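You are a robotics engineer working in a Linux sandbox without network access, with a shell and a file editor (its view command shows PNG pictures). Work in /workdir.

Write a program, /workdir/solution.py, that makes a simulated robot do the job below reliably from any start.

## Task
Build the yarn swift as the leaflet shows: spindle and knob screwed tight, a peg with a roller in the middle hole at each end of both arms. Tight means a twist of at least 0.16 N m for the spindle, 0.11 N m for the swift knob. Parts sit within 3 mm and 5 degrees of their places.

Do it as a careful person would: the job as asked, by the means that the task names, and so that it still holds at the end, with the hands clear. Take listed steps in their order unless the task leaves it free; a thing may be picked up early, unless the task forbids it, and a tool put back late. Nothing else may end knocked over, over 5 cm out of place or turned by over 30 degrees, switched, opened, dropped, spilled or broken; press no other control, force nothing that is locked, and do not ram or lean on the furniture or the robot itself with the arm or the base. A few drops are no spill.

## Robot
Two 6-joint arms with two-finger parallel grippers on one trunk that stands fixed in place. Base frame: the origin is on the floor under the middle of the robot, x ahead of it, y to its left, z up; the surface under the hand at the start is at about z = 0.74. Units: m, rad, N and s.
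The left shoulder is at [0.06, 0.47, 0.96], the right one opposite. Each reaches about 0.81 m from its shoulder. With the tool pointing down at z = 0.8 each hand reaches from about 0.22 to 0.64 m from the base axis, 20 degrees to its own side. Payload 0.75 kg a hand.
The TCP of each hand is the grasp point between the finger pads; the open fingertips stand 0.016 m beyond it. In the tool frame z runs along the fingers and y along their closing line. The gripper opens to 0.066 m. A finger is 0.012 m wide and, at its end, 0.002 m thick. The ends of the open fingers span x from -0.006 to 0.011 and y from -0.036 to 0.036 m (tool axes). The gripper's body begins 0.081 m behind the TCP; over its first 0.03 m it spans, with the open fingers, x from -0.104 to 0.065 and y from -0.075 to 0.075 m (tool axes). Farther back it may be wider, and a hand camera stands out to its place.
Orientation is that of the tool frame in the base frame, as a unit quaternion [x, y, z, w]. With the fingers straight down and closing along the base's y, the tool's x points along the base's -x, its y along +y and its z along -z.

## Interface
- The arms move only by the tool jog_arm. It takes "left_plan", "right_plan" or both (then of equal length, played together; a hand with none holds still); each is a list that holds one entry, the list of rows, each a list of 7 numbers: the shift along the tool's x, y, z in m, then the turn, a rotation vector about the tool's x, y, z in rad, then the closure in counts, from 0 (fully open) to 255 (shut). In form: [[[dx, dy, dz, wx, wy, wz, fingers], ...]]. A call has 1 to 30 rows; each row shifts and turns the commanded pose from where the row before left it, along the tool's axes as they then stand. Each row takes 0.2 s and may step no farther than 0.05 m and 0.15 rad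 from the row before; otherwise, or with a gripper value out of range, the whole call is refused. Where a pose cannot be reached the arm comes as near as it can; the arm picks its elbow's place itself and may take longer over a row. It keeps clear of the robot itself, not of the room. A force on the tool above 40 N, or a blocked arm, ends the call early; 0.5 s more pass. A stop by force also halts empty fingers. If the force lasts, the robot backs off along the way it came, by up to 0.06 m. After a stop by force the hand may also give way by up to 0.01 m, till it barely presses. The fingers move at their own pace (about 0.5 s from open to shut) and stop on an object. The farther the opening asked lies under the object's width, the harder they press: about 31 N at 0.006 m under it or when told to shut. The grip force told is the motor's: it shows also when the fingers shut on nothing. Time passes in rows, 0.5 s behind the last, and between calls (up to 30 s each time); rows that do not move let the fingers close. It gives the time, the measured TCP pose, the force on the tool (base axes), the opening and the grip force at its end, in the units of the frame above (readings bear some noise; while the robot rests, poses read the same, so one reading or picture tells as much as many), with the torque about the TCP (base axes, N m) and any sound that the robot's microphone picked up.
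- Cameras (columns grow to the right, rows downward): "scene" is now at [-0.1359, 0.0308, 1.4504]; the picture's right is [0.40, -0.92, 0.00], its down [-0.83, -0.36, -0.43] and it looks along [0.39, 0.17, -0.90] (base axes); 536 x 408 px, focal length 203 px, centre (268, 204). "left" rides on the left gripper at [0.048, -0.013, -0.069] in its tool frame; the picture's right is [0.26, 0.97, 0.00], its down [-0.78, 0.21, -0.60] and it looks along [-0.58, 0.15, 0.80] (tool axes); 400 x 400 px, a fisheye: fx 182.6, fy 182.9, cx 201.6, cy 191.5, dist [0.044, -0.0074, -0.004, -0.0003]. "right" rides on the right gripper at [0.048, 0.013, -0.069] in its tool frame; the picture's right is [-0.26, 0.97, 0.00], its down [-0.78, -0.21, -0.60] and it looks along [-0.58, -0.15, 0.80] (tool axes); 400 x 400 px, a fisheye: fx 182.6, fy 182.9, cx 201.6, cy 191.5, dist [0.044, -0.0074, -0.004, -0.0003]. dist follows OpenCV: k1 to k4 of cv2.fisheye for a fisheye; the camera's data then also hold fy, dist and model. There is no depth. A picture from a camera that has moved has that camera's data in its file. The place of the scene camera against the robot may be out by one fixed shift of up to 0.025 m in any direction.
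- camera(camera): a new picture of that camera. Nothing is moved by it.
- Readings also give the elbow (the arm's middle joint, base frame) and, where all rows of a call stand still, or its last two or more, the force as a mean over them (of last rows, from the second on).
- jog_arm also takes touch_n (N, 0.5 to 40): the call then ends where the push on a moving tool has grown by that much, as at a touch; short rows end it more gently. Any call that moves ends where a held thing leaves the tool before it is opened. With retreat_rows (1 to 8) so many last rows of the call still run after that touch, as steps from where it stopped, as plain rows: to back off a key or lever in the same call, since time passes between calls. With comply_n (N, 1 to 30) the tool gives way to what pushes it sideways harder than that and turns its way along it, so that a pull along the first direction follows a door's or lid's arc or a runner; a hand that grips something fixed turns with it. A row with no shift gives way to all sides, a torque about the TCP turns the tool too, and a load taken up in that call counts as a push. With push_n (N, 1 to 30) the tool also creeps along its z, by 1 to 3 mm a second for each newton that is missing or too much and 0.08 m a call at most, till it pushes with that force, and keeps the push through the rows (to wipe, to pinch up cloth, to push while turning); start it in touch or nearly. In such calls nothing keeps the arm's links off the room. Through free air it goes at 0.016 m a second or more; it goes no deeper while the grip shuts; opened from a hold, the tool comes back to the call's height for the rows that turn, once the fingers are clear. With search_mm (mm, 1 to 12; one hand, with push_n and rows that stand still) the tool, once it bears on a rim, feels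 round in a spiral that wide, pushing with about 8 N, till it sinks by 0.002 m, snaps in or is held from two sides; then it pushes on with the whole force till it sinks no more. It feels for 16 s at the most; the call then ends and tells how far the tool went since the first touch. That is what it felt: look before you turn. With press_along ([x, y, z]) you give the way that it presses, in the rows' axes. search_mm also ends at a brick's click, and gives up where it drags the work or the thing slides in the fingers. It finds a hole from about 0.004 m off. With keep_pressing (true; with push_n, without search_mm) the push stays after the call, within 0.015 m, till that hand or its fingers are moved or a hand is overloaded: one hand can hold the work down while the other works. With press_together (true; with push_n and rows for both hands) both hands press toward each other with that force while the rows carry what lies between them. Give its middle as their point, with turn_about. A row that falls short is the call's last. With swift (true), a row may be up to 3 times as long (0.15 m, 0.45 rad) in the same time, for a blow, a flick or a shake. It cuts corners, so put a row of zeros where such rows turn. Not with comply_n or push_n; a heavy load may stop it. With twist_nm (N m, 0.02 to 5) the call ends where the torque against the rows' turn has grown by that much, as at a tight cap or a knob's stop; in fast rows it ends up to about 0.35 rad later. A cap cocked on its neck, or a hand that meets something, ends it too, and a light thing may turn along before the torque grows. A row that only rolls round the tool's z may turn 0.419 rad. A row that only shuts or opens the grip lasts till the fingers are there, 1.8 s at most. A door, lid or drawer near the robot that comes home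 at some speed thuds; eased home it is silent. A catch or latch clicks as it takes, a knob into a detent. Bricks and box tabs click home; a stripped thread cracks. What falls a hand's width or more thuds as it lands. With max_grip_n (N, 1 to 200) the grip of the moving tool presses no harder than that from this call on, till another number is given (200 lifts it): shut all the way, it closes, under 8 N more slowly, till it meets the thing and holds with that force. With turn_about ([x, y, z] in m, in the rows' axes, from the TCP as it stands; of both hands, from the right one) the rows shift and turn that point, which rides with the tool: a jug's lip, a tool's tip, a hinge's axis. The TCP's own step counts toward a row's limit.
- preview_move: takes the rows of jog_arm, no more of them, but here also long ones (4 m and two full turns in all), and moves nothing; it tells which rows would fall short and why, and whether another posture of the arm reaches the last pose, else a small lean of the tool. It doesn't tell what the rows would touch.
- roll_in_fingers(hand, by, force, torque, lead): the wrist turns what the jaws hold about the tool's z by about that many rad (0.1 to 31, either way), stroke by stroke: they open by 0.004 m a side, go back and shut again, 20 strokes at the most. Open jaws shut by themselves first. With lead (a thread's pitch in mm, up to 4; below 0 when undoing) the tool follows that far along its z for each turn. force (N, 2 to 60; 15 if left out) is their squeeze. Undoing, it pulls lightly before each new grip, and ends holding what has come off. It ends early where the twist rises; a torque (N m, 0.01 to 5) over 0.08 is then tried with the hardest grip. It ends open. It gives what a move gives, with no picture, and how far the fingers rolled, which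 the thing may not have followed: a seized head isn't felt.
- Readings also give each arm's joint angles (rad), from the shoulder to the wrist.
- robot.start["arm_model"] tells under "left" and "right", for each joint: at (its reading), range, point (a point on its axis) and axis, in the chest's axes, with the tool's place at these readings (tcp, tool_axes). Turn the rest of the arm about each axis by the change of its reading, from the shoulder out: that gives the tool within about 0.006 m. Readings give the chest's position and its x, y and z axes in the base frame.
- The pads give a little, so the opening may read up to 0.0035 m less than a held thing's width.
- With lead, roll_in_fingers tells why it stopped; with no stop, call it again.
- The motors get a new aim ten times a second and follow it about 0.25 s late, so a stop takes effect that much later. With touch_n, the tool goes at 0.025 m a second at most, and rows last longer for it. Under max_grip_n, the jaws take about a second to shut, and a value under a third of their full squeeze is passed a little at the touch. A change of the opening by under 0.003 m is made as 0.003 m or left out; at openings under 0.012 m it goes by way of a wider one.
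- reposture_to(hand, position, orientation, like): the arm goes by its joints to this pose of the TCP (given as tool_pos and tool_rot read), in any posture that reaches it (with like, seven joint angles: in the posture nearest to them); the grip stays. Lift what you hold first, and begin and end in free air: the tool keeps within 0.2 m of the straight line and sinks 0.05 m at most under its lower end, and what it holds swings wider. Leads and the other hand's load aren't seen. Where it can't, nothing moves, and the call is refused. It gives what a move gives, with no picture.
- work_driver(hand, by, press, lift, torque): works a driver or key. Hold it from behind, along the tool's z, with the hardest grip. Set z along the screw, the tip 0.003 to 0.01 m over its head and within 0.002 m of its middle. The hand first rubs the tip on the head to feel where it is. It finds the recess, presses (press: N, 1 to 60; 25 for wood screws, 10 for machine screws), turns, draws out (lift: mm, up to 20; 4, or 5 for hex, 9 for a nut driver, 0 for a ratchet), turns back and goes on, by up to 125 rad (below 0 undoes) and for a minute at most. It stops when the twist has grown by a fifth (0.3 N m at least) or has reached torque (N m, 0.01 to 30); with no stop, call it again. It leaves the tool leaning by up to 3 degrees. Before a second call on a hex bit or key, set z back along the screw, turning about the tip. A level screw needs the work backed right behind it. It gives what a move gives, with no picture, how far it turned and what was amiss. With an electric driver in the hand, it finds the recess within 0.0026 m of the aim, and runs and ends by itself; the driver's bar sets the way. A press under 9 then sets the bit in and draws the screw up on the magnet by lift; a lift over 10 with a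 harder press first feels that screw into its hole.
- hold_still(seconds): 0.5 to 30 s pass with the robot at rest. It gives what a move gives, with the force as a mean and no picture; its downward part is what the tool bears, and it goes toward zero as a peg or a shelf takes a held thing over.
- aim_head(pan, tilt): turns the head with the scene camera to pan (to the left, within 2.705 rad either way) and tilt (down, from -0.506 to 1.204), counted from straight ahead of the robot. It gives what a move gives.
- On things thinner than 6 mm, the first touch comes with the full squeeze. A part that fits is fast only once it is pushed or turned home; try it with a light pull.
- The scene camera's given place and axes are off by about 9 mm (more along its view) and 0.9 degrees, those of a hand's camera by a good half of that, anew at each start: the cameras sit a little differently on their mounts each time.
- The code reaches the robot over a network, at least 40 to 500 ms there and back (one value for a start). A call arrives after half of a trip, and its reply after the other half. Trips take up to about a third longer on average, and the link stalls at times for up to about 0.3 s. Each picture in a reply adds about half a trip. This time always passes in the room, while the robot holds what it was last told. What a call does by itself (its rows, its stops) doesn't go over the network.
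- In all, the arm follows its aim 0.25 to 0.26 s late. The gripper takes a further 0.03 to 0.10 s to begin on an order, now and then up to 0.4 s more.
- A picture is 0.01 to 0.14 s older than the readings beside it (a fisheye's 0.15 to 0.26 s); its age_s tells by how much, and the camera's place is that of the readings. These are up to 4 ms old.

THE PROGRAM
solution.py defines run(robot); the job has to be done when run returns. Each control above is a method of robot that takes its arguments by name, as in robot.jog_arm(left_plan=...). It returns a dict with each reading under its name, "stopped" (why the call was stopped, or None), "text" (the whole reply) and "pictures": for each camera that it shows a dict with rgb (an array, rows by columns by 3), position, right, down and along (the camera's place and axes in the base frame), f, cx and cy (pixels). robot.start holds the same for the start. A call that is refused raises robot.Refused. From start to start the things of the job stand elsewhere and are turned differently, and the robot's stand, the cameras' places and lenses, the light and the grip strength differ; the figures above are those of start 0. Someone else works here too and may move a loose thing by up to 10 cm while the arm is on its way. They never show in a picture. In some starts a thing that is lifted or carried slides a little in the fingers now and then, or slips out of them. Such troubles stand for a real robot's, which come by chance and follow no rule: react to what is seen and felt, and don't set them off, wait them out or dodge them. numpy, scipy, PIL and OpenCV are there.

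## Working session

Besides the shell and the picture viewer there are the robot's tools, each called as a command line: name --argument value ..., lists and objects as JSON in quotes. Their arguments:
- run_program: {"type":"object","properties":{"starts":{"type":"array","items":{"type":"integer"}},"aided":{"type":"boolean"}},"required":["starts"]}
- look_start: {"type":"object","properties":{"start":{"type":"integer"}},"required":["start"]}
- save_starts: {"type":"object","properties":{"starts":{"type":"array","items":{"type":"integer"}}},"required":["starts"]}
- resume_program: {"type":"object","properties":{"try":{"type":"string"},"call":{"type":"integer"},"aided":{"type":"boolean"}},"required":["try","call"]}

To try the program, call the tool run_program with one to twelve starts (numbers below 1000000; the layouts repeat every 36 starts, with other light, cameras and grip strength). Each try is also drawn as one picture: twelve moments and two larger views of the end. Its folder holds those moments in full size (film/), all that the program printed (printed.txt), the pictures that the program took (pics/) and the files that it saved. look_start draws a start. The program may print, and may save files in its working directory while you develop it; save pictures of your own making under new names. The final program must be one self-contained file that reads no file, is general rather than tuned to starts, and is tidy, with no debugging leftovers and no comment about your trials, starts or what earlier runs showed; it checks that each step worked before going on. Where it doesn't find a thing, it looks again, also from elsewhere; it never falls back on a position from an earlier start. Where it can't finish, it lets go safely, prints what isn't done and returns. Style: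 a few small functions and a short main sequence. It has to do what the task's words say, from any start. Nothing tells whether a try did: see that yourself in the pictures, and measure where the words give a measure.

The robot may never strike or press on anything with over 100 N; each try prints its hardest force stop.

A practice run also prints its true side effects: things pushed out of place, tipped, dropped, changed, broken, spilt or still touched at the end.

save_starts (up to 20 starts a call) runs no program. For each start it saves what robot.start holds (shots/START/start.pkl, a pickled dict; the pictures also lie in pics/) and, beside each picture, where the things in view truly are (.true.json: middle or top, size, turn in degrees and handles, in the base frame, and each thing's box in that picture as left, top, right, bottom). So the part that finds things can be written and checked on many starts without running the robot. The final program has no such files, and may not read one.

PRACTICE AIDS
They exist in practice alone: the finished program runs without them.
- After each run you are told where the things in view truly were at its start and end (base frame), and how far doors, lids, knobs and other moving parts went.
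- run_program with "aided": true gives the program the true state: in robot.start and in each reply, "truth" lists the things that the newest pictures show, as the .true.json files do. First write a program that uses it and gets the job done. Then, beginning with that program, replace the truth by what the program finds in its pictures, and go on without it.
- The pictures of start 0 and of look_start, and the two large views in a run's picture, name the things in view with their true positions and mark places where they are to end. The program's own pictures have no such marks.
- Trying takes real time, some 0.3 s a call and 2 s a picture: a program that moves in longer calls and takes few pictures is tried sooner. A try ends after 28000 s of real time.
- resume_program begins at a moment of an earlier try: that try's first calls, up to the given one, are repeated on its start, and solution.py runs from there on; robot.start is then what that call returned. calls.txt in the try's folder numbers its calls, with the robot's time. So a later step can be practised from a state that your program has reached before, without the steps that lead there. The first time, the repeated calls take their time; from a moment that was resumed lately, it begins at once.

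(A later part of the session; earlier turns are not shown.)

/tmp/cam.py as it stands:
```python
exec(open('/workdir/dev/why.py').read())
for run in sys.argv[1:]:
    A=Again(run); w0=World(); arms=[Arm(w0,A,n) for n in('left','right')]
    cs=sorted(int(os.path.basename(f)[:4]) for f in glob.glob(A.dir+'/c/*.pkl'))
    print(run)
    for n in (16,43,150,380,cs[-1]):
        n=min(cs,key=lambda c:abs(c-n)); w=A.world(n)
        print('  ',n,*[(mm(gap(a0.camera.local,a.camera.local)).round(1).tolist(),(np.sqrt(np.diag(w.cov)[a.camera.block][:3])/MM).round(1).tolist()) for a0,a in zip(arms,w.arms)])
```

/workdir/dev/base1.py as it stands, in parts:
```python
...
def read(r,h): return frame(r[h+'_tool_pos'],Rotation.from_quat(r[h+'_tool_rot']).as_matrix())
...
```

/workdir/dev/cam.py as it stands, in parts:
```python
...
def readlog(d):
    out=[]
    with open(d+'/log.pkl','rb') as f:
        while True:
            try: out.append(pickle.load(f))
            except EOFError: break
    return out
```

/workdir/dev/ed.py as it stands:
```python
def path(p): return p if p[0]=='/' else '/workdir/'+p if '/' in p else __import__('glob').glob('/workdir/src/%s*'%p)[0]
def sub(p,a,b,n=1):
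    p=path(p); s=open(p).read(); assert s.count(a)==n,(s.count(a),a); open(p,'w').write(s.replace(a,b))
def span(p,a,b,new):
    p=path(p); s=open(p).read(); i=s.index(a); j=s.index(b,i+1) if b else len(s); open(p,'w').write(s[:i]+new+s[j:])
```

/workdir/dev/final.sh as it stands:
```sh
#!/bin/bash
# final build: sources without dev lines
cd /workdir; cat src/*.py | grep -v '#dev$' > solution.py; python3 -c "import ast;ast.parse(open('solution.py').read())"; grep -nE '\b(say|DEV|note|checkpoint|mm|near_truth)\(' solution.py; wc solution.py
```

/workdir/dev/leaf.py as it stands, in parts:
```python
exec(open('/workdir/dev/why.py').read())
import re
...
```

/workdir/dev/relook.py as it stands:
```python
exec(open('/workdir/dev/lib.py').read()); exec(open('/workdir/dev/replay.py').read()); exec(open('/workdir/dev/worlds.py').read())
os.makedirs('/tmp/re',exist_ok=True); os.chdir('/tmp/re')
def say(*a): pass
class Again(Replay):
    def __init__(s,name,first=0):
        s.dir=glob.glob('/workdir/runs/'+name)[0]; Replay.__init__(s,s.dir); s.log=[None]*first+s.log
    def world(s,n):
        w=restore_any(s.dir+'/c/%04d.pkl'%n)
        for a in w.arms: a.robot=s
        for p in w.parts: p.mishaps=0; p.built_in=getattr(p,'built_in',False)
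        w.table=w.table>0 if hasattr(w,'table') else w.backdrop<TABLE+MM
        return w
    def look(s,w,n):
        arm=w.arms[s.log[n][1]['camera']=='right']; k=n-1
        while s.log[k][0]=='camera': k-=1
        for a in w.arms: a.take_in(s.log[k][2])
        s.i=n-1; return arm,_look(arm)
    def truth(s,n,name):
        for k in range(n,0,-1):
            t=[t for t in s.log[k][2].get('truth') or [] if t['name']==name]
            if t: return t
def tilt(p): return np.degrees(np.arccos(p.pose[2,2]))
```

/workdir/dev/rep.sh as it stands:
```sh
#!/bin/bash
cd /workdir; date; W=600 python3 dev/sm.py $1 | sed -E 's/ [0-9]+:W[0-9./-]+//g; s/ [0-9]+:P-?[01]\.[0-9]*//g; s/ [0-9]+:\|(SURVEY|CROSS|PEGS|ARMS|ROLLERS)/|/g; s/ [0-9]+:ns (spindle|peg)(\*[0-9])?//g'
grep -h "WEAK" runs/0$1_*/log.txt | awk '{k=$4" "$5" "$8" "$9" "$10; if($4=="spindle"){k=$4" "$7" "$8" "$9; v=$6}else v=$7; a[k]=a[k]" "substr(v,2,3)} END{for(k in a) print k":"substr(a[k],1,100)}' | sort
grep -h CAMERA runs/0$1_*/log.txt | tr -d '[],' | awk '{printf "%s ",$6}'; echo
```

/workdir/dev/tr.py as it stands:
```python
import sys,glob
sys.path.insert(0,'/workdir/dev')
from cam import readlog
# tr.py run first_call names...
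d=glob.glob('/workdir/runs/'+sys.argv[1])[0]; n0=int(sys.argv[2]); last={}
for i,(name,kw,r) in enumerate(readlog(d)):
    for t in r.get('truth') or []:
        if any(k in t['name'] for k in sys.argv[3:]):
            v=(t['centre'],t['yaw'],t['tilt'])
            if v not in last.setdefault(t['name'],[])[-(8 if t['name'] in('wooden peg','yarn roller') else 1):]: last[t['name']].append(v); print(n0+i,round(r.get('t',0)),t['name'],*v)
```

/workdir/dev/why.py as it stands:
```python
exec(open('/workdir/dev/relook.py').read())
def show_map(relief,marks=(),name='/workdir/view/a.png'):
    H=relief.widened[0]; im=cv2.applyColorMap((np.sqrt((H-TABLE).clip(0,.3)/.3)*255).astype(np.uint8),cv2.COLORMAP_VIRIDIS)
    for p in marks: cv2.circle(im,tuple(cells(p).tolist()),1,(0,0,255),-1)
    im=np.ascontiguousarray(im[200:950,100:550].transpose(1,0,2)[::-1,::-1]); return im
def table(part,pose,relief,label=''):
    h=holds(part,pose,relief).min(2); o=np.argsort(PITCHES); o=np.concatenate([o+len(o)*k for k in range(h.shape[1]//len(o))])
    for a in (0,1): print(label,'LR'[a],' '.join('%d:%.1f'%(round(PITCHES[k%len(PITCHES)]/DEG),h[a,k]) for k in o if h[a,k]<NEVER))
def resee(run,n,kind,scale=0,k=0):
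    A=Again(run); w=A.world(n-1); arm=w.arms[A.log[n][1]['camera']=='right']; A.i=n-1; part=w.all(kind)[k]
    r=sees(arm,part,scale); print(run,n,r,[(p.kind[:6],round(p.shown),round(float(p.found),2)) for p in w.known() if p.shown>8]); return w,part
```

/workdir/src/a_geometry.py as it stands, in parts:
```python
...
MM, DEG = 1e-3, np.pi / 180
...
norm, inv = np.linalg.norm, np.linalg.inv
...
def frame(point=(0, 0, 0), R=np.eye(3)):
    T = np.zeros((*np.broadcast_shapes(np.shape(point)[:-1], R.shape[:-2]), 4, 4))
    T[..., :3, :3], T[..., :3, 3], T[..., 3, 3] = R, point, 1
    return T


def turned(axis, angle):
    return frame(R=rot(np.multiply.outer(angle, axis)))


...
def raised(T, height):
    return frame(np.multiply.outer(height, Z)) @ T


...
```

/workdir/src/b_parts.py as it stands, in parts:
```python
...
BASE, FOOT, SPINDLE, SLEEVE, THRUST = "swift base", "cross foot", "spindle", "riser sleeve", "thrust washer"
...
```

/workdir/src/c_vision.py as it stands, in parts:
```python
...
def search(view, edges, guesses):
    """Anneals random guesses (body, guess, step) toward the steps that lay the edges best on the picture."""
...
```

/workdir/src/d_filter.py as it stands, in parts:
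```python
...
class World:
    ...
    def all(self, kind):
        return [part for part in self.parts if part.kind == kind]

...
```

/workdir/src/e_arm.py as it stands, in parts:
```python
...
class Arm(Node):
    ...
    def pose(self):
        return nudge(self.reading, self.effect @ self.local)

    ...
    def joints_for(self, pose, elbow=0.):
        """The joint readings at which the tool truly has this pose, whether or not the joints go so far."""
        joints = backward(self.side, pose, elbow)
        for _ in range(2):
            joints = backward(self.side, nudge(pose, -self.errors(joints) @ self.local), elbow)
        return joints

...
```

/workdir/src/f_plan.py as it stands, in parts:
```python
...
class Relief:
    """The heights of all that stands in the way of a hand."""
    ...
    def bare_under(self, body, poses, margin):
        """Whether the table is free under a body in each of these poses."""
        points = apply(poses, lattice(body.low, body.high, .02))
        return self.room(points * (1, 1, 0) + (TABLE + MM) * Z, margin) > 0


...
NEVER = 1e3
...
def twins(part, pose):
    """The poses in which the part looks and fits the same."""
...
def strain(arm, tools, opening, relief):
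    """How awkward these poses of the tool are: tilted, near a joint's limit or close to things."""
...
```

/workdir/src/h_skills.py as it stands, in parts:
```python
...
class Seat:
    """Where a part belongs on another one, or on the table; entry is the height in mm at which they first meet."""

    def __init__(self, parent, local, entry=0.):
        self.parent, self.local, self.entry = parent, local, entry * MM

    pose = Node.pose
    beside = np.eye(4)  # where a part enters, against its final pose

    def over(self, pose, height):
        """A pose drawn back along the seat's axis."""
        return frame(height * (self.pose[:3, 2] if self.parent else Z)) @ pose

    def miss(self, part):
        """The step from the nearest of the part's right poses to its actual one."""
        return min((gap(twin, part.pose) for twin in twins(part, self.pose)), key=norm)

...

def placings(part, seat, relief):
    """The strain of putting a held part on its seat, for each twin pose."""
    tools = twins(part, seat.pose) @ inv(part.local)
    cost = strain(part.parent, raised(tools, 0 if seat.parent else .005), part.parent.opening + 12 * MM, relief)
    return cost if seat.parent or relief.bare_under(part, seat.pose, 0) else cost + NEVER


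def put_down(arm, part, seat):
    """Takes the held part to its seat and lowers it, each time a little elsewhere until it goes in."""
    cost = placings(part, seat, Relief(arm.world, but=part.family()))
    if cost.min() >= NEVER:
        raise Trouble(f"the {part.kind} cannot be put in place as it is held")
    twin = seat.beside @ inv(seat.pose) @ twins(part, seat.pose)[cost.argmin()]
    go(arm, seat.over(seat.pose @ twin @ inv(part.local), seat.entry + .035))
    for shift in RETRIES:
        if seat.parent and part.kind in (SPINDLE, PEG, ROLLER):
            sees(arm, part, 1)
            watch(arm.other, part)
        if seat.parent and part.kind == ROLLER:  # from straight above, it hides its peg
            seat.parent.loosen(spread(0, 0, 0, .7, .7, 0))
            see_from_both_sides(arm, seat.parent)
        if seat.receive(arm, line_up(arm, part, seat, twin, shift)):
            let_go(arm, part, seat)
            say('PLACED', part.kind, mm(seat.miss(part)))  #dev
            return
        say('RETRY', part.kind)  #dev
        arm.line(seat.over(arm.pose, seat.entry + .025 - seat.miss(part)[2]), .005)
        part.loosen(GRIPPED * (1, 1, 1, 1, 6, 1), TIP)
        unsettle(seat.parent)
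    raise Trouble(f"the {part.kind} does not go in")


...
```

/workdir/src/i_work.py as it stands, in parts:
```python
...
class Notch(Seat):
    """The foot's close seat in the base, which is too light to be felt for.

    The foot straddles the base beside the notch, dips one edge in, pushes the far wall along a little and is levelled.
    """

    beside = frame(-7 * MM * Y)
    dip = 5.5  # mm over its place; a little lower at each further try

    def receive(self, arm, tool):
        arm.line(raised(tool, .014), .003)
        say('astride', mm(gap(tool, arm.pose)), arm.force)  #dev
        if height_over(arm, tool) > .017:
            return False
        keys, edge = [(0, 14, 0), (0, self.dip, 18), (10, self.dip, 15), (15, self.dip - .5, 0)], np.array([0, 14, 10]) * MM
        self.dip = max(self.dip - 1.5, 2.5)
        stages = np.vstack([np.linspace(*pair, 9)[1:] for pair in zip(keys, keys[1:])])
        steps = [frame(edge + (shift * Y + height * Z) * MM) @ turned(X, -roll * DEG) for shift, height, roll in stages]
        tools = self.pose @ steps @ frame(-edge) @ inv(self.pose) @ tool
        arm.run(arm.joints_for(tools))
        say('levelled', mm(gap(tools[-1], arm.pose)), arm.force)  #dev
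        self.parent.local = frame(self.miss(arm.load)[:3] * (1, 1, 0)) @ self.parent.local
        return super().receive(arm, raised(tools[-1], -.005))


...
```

```bash
cd /workdir && bash dev/rep.sh 56 2>&1 | cut -c1-520 | head -40; du -sh runs/056_start2065/* | sort -h | tail -4; df -h /workdir | tail -1
```

```text
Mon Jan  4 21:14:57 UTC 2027
== 2065|| 90:retry foot*3 125:|SPINDLE s*5 T0.27 T0.25 T0.28| 675:|KNOB s*7 T0.43 T0.23|| 1528:FINISHED real 3509 t=2837
== 2070|| 121:|SPINDLE s*4 T0.25 T0.28| 297:ns sleeve 297:!sleeve lost 298:miss [sleeve] 487:|KNOB s*7 T0.23 T0.36| 760:shift peg| 1214:FINISHED real 2534 t=2069
== 2071|| 99:stir2 100:stir3 105:|SPINDLE 118:shift spindle 128:miss [peg block] 131:miss [roller] s*4 T0.23 T0.26| 510:|KNOB s*7 T0.33 T0.34| 772:!peg lost 774:miss [peg, peg block, peg, peg, peg]| 1252:FINISHED real 2511 t=1994
== 2074|| 115:shift foot 124:|SPINDLE s*5 T0.26 T0.28| 544:|KNOB s*7 T0.18 T0.20|| 1282:FINISHED real 2847 t=2278
== 2083|| 90:!hand fell short of its aim*2 123:stir2 124:stir3 129:|SPINDLE s*4 T0.23*2| 500:|KNOB s*7 T0.21 T0.24|| 1205:FINISHED real 2391 t=1828
== 2084|| 125:|SPINDLE s*4 T0.23 T0.24| 505:|KNOB s*7 T0.28 T0.27|| 1174:FINISHED real 2737 t=2259
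== 2085| 44:miss [spindle]*8| 153:retry foot 172:|SPINDLE 176:shift spindle s*5 T0.23 T0.27| 617:|KNOB s*7 T0.22 T0.21|| 1425:FINISHED real 3104 t=2469
== 2087| 44:miss [red arm, knob]*11 67:miss [knob]*9| 123:shift base 128:!base slides in fingers 135:ns base 135:!base lost 136:miss [base] 153:shift base 190:|SPINDLE s*4 T0.25 T0.23| 599:|KNOB s*7 T0.22 T0.48|| 1256:FINISHED real 2415 t=1937
cross foot line_up held : .59 .57 .48 .47 .51 .55
cross foot reach_for None : .51 .59 .55
red arm line_up held : .58 .59
riser sleeve let_go swift base: .54 .59 .55
riser sleeve line_up held : .59
swift base let_go None : .53
swift base reach_for None : .59 .48 .59 .56
top washer reach_for None : .55
wooden peg reach_for peg block: .07 .0
0.89 0.88 0.93 1.0 0.9 0.72 0.82 0.8 0.93 0.83 0.96 0.95 0.93 0.93 0.99 0.87 
27M	runs/056_start2065/o
60M	runs/056_start2065/pics
66M	runs/056_start2065/log.pkl
158M	runs/056_start2065/c
/dev/vda        252G   52G   30G  64% /
```

```bash
cd /workdir && H=20 W=230 dev/l 56 2083 84 100; echo; H=40 W=170 dev/l 56 2087 112 160 | grep -v "at grasp\|LINE"; python3 dev/tr.py 056_start2087 0 "swift base" | awk '$1<165' | head -30; H=20 W=200 dev/l 56 2071 758 780 "approach\|VOTES\|SPOT"
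```

```text
[84 161] LINE UP [-1.3 0.8 54.8] [0.1 1.4 -0. ]
[86 163] LINE UP [1.9 -3.5 31.4] [-0.7 0.9 0.5]
[88 166] LINE UP [0.3 0. 24. ] [-0.4 0.3 -0.4]
[89 168] astride [-0.4 0.6 13.7 -0. 0.3 -0.3] [1.2 -0.3 0.4]
[90 170] TROUBLE the hand fell short of its aim
[95 176] LINE UP [-1.8 3.3 55.5] [0.4 0.3 -0.4]
[97 178] WEAK cross foot 438.197 0.481 line_up held
[97 178] LINE UP [-1.6 -1.1 32.1] [-0.3 -0. -0.2]
[99 181] WEAK cross foot 433.917 0.47 line_up held
[99 181] LINE UP [1.1 0.8 23.2] [-0.2 0.7 0.2]

[121 236] GRIP swift base 27.3
[123 239] SHIFTED swift base 264.839 [0.0, 0.59]
[128 244] TROUBLE the swift base slides in the fingers
[129 246] route swift base 0.055 stop 0 left pitch 0.0 width 28.0
[135 253] TROUBLE the swift base is not where it was thought to be
[136 255] MISSING ['swift base']
[139 259] route swift base 0.056 stop 0 left pitch 0.0 width 28.0
[149 272] GRIP swift base 27.3
[153 278] SHIFTED swift base 293.786 [0.49, 0.57]
[156 282] sink 0 1.781 [-0.7 2.4 -0. 0.3 0.3 0.4] [-2.5 2.5 0.1]
[157 283] sink 0 1.372 [-0.7 2.4 -0. 0.4 0.4 0.4] [-4.4 3.7 6.6]
0 0 swift base [0.456, 0.244, 0.75] 162.0 0
121 236 swift base [0.456, 0.244, 0.75] 163.0 0
122 239 swift base [0.456, 0.245, 0.769] 163.0 0
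124 241 swift base [0.458, 0.244, 0.75] 163.0 0
131 249 swift base [0.447, 0.242, 0.75] 162.0 0
132 0 swift base [0.411, 0.236, 0.75] 162.0 0
133 251 swift base [0.407, 0.235, 0.75] 162.0 0
150 274 swift base [0.404, 0.236, 0.782] 162.0 0
151 0 swift base [0.404, 0.236, 0.783] 162.0 0
152 278 swift base [0.414, 0.209, 0.778] 64.0 6
154 280 swift base [0.414, 0.206, 0.76] 63.0 0
156 282 swift base [0.414, 0.209, 0.75] 64.0 0
157 283 swift base [0.413, 0.209, 0.75] 64.0 0
158 284 swift base [0.413, 0.21, 0.75] 64.0 0
[760 1171] SEEN foot:101/0.75 base:184/0.73 pale:204/0.96 red:322/0.93 knob:74/0.69
[760 1171] CHECKPOINT tight swift knob
[761 1171] CHECKPOINT after fit_knob
[761 1171] STEP fit_pegs real 1331
[761 1171] route wooden peg 0.894 stop 0 right pitch -20.0 width 10.0
[765 1181] SEEN foot:91/0.82 base:17/0.90 red:77/0.48 spindle:16/0.73 block:97/1.00 peg:12/0.96 peg:21/0.08
[765 1181] WEAK wooden peg 20.568 0.077 reach_for peg block
[768 1186] SEEN foot:79/0.99 block:162/0.92 peg:25/0.97 peg:34/0.00
[768 1186] WEAK wooden peg 34.377 0.0 reach_for peg block
[769 1188] at grasp [1. 0.5 12. ]
[770 1190] at grasp [0.5 0.7 6.1]
[771 1190] at grasp [-0.4 -0.8 -1.3]
[772 1191] GRIP wooden peg 0.0
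[772 1191] TROUBLE the wooden peg is not where it was thought to be
[774 1194] MISSING ['wooden peg', 'peg block', 'wooden peg', 'wooden peg', 'wooden peg']
[777 1197] SEEN foot:52/0.92 base:25/1.00 red:153/0.81 peg:13/0.92 block:245/0.85 peg:13/0.99 peg:13/0.99 roller:51/0.86 peg:15/0.14 roller:10/1.00
[777 1197] route wooden peg 0.473 stop 0 right pitch -10.0 width 10.0
[780 1201] SEEN block:134/0.93 peg:14/1.00 peg:16/0.90 roller:21/0.97
```

```bash
cd /workdir && H=30 W=130 dev/l 56 2083 100 130 | grep -v "LINE\|WEAK"; cat > /tmp/t.py <<'E'
exec(open('/workdir/dev/why.py').read())
A=Again('056_start2083')
for n in (89,90,101,102):
    r=A.log[n][2]; print(n,A.log[n][0],r.get('text','')[:330].replace('\n',' '), r.get('left_joint angles'))
E
python3 /tmp/t.py
```

```text
[106 191] astride [0.8 1. 14.7 0.3 0. 0.3] [0.7 -0.5 1. ]
[107 193] TROUBLE the hand fell short of its aim
[119 213] astride [-0.2 -0. 13.1 0.2 0.3 -0. ] [-1. -1. 0.]
[120 218] levelled [-1.6 -0.3 0.2 -0.3 0.4 0.1] [-3.3 1.3 1. ]
[121 219] sink 0 3.571 [-0.7 0.1 -0.1 -0.1 0.6 -0. ] [-8.4 3.4 9.9]
[122 225] sink 1 3.147 [-0.6 -0.2 -0. 0.1 0.5 -0.1] [-1.5 0.6 1.6]
[123 230] sink 2 2.93 [-0.8 -0.2 -0.1 0.2 0.6 -0.2] [-1.4 0.9 3.4]
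[124 236] sink 3 2.334 [-1.6 -0.5 -0.1 0.2 0.7 -0.2] [-1.8 -0.1 2.5]
[128 239] PLACED cross foot [-0.5 -0. 1.4 0.1 0.6 -0.1]
[128 239] CHECKPOINT done cross foot
[129 239] CHECKPOINT after lay_cross
[129 239] STEP fit_spindle real 260
[129 239] route spindle 5.899 stop 18 left pitch -102.0 width 28.0
89 jog_arm t: 167.9 left_tool_pos: [0.3806, 0.3228, 0.7765] left_tool_rot: [0.999, 0.002, 0.014, -0.037] left_contact_force: [1.2, -0.3, 0.4] left_ft_torque: [0.02, 0.07, -0.01] left_grip_width: 0.0273 left_finger_force: 21.2 left_joint angles: [0.475, 0.398, 0.0, 2.086, -0.127, 0.67, -2.564] left_elbow: [0.2121, 0.392, 1.2131] right_tool_ [0.475, 0.398, 0.0, 2.086, -0.127, 0.67, -2.564]
90 jog_arm t: 170.2 left_tool_pos: [0.3752, 0.3228, 0.7726] left_tool_rot: [0.996, 0.006, 0.009, 0.09] left_contact_force: [2.3, -0.7, -2.9] left_ft_torque: [0.0, -0.06, -0.02] left_grip_width: 0.0273 left_finger_force: 21.5 left_joint angles: [0.344, 0.368, 0.0, 2.182, 0.323, 0.534, -3.06] left_elbow: [0.2138, 0.4151, 1.2179] left hand ou [0.344, 0.368, 0.0, 2.182, 0.323, 0.534, -3.06]
101 camera taken None
102 jog_arm t: 186.8 left_tool_pos: [0.3813, 0.3232, 0.7868] left_tool_rot: [0.999, 0.007, 0.031, -0.039] left_contact_force: [0.4, -1.2, 0.5] left_ft_torque: [0.01, 0.04, 0.04] left_grip_width: 0.0273 left_finger_force: 21.7 left_joint angles: [0.485, 0.361, 0.0, 2.107, -0.162, 0.663, -2.517] left_elbow: [0.2029, 0.3949, 1.2199] right_tool [0.485, 0.361, 0.0, 2.107, -0.162, 0.663, -2.517]
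```

```bash
cd /workdir && cat > /tmp/e.py <<'E'
exec(open('/workdir/dev/ed.py').read())
span('h_','def placings(','def put_down','''def placings(part, seat, relief):
    """The strain of putting a held part on its seat, for each twin pose."""
    tools = np.array([twins(part, seat.pose @ stage) for stage in (np.eye(4), *seat.stages)]) @ inv(part.local)
    costs = strain(part.parent, raised(tools, 0 if seat.parent else .005), part.parent.opening + 12 * MM, relief)
    taken = not seat.parent and not relief.bare_under(part, seat.pose, 0)
    return costs[0] + costs[1:].sum(0).clip(0, 8) + NEVER * taken


''')
sub('h_','''    beside = np.eye(4)  # where a part enters, against its final pose
''','''    beside, stages = np.eye(4), []  # where a part enters and what it passes through, against its final pose
''')
sub('i_','''    beside = frame(-7 * MM * Y)
''','''    beside, stages = frame(-7 * MM * Y), [raised(turned(X, -18 * DEG), .01)]
''')
sub('i_','''        stages = np.vstack([np.linspace(*pair, 9)[1:] for pair in zip(keys, keys[1:])])''','''        course = np.vstack([np.linspace(*pair, 9)[1:] for pair in zip(keys, keys[1:])])''')
sub('i_','''for shift, height, roll in stages]''','''for shift, height, roll in course]''')
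E
python3 /tmp/e.py; cat > /tmp/t.py <<'E'
exec(open('/workdir/dev/why.py').read())
import re
for d in sorted(glob.glob('/workdir/runs/056_*')+glob.glob('/workdir/runs/052_*')):
    A=Again(d.split('/')[-1]); L=open(d+'/log.txt').read(); n=int(re.search(r'\[\s*(\d+) +\d+\] astride',L)[1])
    w=A.world(n-2); p=w.all(FOOT)[0]; R=Relief(w,but=[p]); a=placings(p,p.seat,R)
    J=p.parent.joints_for(np.array([twins(p,p.seat.pose@s) for s in (np.eye(4),*p.seat.stages)])@inv(p.local)); p.seat.stages=[]; b=placings(p,p.seat,R)
    print(d[-4:],p.parent.name,L.count('RETRY cross'),b.round(2).tolist(),a.round(2).tolist(),J[:,b.argmin(),3:].round(2).tolist())
E
python3 /tmp/t.py
```

```text
1018 left 0 [0.31, 0.51] [0.52, 0.86] [[0.09, 0.9, -0.45], [0.37, 1.18, -0.7]]
2017 left 3 [0.85, 0.36] [1.9, 0.94] [[-0.01, 1.19, 0.17], [0.31, 1.16, -0.14]]
2020 left 0 [0.06, 1000.34] [0.32, 1000.77] [[-0.06, 1.04, -0.0], [0.24, 1.14, -0.33]]
2022 left 0 [1.36, 0.12] [1.84, 0.46] [[-0.03, 1.32, 0.06], [0.24, 1.35, -0.21]]
2023 left 5 [0.0, 1.12] [0.2, 9.12] [[0.07, 0.97, 0.24], [0.45, 0.92, -0.12]]
2024 left 0 [0.06, 0.32] [0.33, 0.72] [[0.0, 1.03, -0.25], [0.28, 1.23, -0.55]]Traceback (most recent call last):
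  File "/tmp/t.py", line 5, in <module>
    w=A.world(n-2); p=w.all(FOOT)[0]; R=Relief(w,but=[p]); a=placings(p,p.seat,R)
  File "<string>", line 8, in world
  File "<string>", line 9, in restore_any
FileNotFoundError: [Errno 2] No such file or directory: '/workdir/runs/052_start2025/c/0095.pkl'
```

```bash
cd /workdir && sed -i "s#w=A.world(n-2)#w=A.world(max(k for k in range(n-5,n) if os.path.exists(d+'/c/%04d.pkl'%k)))#" /tmp/t.py && python3 /tmp/t.py | tail -10; for r in "52 2023 88 160" "56 2065 84 125" "52 2017 84 122"; do H=60 W=110 dev/l $r | grep "astride\|levelled\|sink\|RETRY\|PLACED"; done
```

```text
2025 left 1 [0.53, 0.37] [8.53, 0.93] [[0.07, 1.15, 0.47], [0.39, 1.02, 0.14]]
2027 left 1 [0.3, 0.91] [0.51, 8.91] [[0.03, 1.06, 0.34], [0.42, 0.94, -0.01]]
2065 left 3 [0.01, 0.48] [0.22, 6.17] [[0.02, 1.07, 0.57], [0.4, 0.87, 0.21]]
2070 left 0 [0.31, 0.49] [0.82, 8.49] [[0.04, 1.0, 0.5], [0.44, 0.81, 0.1]]
2071 left 0 [0.35, 1000.0] [0.89, 1002.08] [[-0.04, 0.83, 0.02], [0.4, 0.89, -0.36]]
2074 left 0 [0.73, 0.37] [2.02, 0.62] [[0.07, 1.02, 0.31], [0.41, 0.96, -0.08]]
2083 left 0 [0.01, 0.2] [0.52, 8.2] [[-0.04, 0.85, 0.39], [0.41, 0.78, -0.11]]
2084 left 0 [0.58, 0.38] [1.7, 0.96] [[0.1, 1.16, 0.21], [0.42, 1.11, -0.14]]
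2085 left 1 [0.0, 1000.0] [0.2, 1000.4] [[-0.04, 1.03, -0.13], [0.32, 1.1, -0.45]]
2087 left 0 [0.05, 5.18] [0.29, 5.64] [[0.06, 1.21, 0.12], [0.38, 1.22, -0.19]]
[95 199] astride [0.6 1.5 17.6 0.2 0.1 -0.1] [-1.8 0.7 5.5]
[95 199] RETRY cross foot
[110 221] astride [0.3 0.1 19.7 -0.2 -0.2 -0. ] [-3.2 3.5 9.5]
[110 221] RETRY cross foot
[119 233] astride [0.2 -0.1 17.1 0. 0.3 -0.1] [-0.7 1.1 4.5]
[119 233] RETRY cross foot
[126 243] astride [0.2 -0.5 18. 0.1 0. -0. ] [-0.8 0.2 5. ]
[126 243] RETRY cross foot
[133 253] astride [0.2 0.3 17.6 -0.3 -0. 0. ] [-0.7 1.2 4.8]
[133 253] RETRY cross foot
[149 276] astride [0.6 0.1 16. -0.3 -0.2 0. ] [2. -1.7 4.2]
[150 282] levelled [-1.5 -0.7 -0.1 0. 0.1 -0.1] [-4.1 2.9 0.6]
[151 283] sink 0 1.581 [0.7 -2.2 0. -0.2 -0.4 -0.2] [-2.4 1.5 1.8]
[152 284] sink 0 1.38 [0.7 -1.9 0. -0.2 -0.4 -0.2] [-3.2 2.2 2. ]
[156 288] PLACED cross foot [-0.2 0. 0.9 0.3 0.4 -0. ]
[90 194] astride [0.5 0.2 18.1 -0. -0.1 0. ] [0. 0.2 5.4]
[90 194] RETRY cross foot
[97 205] astride [1. -0.2 18.7 -0.2 -0.2 0.2] [-1.4 0.6 7.4]
[97 205] RETRY cross foot
[108 222] astride [0.5 -0.6 19.6 -0.2 0.1 -0. ] [-0.9 0.4 5.9]
[108 222] RETRY cross foot
[117 236] astride [-0.8 0.4 13.3 -0.1 -0. 0.1] [-0.4 -0.2 -0.4]
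[118 242] levelled [-1. -0.3 0.4 -0.1 0.2 -0.1] [-4.2 3.2 -0.3]
[119 243] sink 0 0.14 [-0.9 -0.2 -0. 0.1 0.3 -0.2] [-3.3 4.3 1.3]
[124 249] PLACED cross foot [0.2 0. 0.5 0.1 0.5 0.1]
[89 174] astride [0. -0.4 17.7 0. -0.2 0.2] [-0.7 0.3 5.2]
[89 174] RETRY cross foot
[96 183] astride [-0.6 1.1 19.2 0. 0.4 0.3] [-3.3 3.7 7.9]
[96 183] RETRY cross foot
[105 194] astride [-0.6 0.5 17.3 0.1 -0. 0.1] [-0.2 0.7 5.1]
[105 194] RETRY cross foot
[114 206] astride [0.3 1. 14.1 -0. 0. 0.2] [1. -0.1 -0.2]
[115 211] levelled [-2.3 -0.8 -0.8 0.4 0.7 0.1] [-3.6 2.6 0.8]
[116 212] sink 0 0.254 [-1.1 -0.6 -0. 0.5 0.2 -0.1] [-2.1 -0.6 4.3]
[121 217] PLACED cross foot [-0.1 -0.5 1.1 0.8 0.3 -0.1]
```

```bash
cd /workdir && cat > /tmp/t.py <<'E'
import sys,glob,re; sys.path.insert(0,'/workdir/dev')
from cam import readlog
for d in sorted(glob.glob('/workdir/runs/056_*')):
    L=open(d+'/log.txt').read(); log=readlog(d); out=[]
    for kind in ('spindle','swift knob'):
        n=int(re.search(r'\[\s*(\d+) +\d+\] CHECKPOINT tight '+kind,L)[1]); v=[]
        for name,kw,r in log[n:]:
            T={t['name']:t for t in r.get('truth') or []}
            if kind in T and 'swift base' in T: v.append((T[kind]['yaw']-T['swift base']['yaw'])%360)
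        out.append((kind,v[0],v[-1]))
    last={}
    for name,kw,r in log[-25:]:
        for t in r.get('truth') or []: last.setdefault(t['name'],set()).add(t['tilt'])
    print(d[-4:],out,{k.split()[-1]:max(v) for k,v in last.items() if max(v)>1})
E
python3 /tmp/t.py; sed -n 1,30p src/a_geometry.py; bash dev/final.sh; python3 -m pyflakes solution.py 2>&1 | head; awk 'length>130' solution.py | wc -l
```

```text
2065 [('spindle', 237.0, 236.0), ('swift knob', 263.0, 263.0)] {}
2070 [('spindle', 50.0, 45.0), ('swift knob', 169.0, 170.0)] {'arm': 2, 'peg': 3, 'roller': 4}
2071 [('spindle', 44.0, 42.0), ('swift knob', 22.0, 22.0)] {'peg': 2}
2074 [('spindle', 30.0, 31.0), ('swift knob', 39.0, 39.0)] {'peg': 3, 'roller': 2}
2083 [('spindle', 110.0, 108.0), ('swift knob', 139.0, 139.0)] {'roller': 2}
2084 [('spindle', 58.0, 56.0), ('swift knob', 149.0, 149.0)] {}
2085 [('spindle', 50.0, 45.0), ('swift knob', 123.0, 124.0)] {'peg': 2, 'roller': 2}
2087 [('spindle', 332.0, 330.0), ('swift knob', 72.0, 72.0)] {'peg': 2, 'roller': 2}
"""Builds the yarn swift of the leaflet.

The hand cameras find the parts by colour and then follow them by their outlines.
One Kalman filter holds the places of all parts together with the errors of the
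arms and of the camera mounts, so every move is aimed by what was last seen.
"""
import itertools

import cv2
import numpy as np
from scipy.spatial import ConvexHull
from scipy.spatial.transform import Rotation

MM, DEG = 1e-3, np.pi / 180
TABLE = 0.74
X, Y, Z = np.eye(3)
norm, inv = np.linalg.norm, np.linalg.inv


class Trouble(Exception):
    """A step did not work as planned."""


class DeadEnd(Exception):
    """Trying again will not help."""


# ---------------------------------------------------------------- geometry

def rot(vector):
 2049 12480 98124 solution.py
python3.13: No module named pyflakes
3
```

```bash
cd /workdir && cat > /tmp/t.py <<'E'
import sys,glob,re; sys.path.insert(0,'/workdir/dev')
import numpy as np
from cam import readlog
for d in sorted(glob.glob('/workdir/runs/056_*')):
    log=readlog(d); T=log[-1][2]['truth']; c=[t for t in T if t['name']=='pale arm'][0]
    print(d[-4:],[(t['name'].split()[-1],t['tilt'],round(1000*np.hypot(*np.subtract(t['centre'],c['centre'])[:2]))) for t in T if t['name'] in('wooden peg','yarn roller','pale arm','red arm')])
E
python3 /tmp/t.py
```

```text
2065 [('arm', 0, 0), ('arm', 0, 0), ('peg', 0, 150), ('roller', 0, 150), ('roller', 0, 150), ('peg', 1, 150), ('roller', 0, 149), ('peg', 1, 149), ('roller', 0, 151)]
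2070 [('arm', 0, 0), ('arm', 0, 0), ('peg', 1, 151), ('roller', 0, 151), ('peg', 1, 151), ('roller', 0, 151), ('peg', 2, 152), ('roller', 1, 152), ('peg', 1, 150), ('roller', 0, 150)]
2071 [('arm', 0, 0), ('arm', 0, 0), ('roller', 0, 151), ('peg', 1, 150), ('roller', 0, 150), ('peg', 2, 149), ('roller', 0, 149), ('peg', 0, 150), ('roller', 0, 151)]
2074 [('arm', 0, 0), ('arm', 0, 0), ('peg', 1, 150), ('roller', 0, 151), ('peg', 2, 151), ('roller', 0, 151), ('roller', 0, 151), ('roller', 0, 150)]
2083 [('arm', 0, 0), ('arm', 0, 0), ('peg', 0, 150), ('roller', 0, 149), ('peg', 1, 149), ('roller', 0, 149), ('roller', 0, 151), ('peg', 1, 151), ('roller', 0, 150)]
2084 [('arm', 0, 0), ('arm', 0, 0), ('peg', 0, 151), ('roller', 0, 150), ('peg', 1, 150), ('roller', 0, 149), ('roller', 0, 150), ('roller', 0, 150)]
2085 [('arm', 0, 0), ('arm', 0, 0), ('peg', 0, 149), ('roller', 0, 151), ('roller', 0, 149), ('peg', 2, 152), ('roller', 0, 151), ('roller', 0, 151)]
2087 [('arm', 0, 0), ('arm', 0, 1), ('peg', 0, 149), ('roller', 0, 149), ('peg', 1, 150), ('roller', 0, 151), ('roller', 0, 150), ('peg', 0, 150), ('roller', 0, 150)]
```

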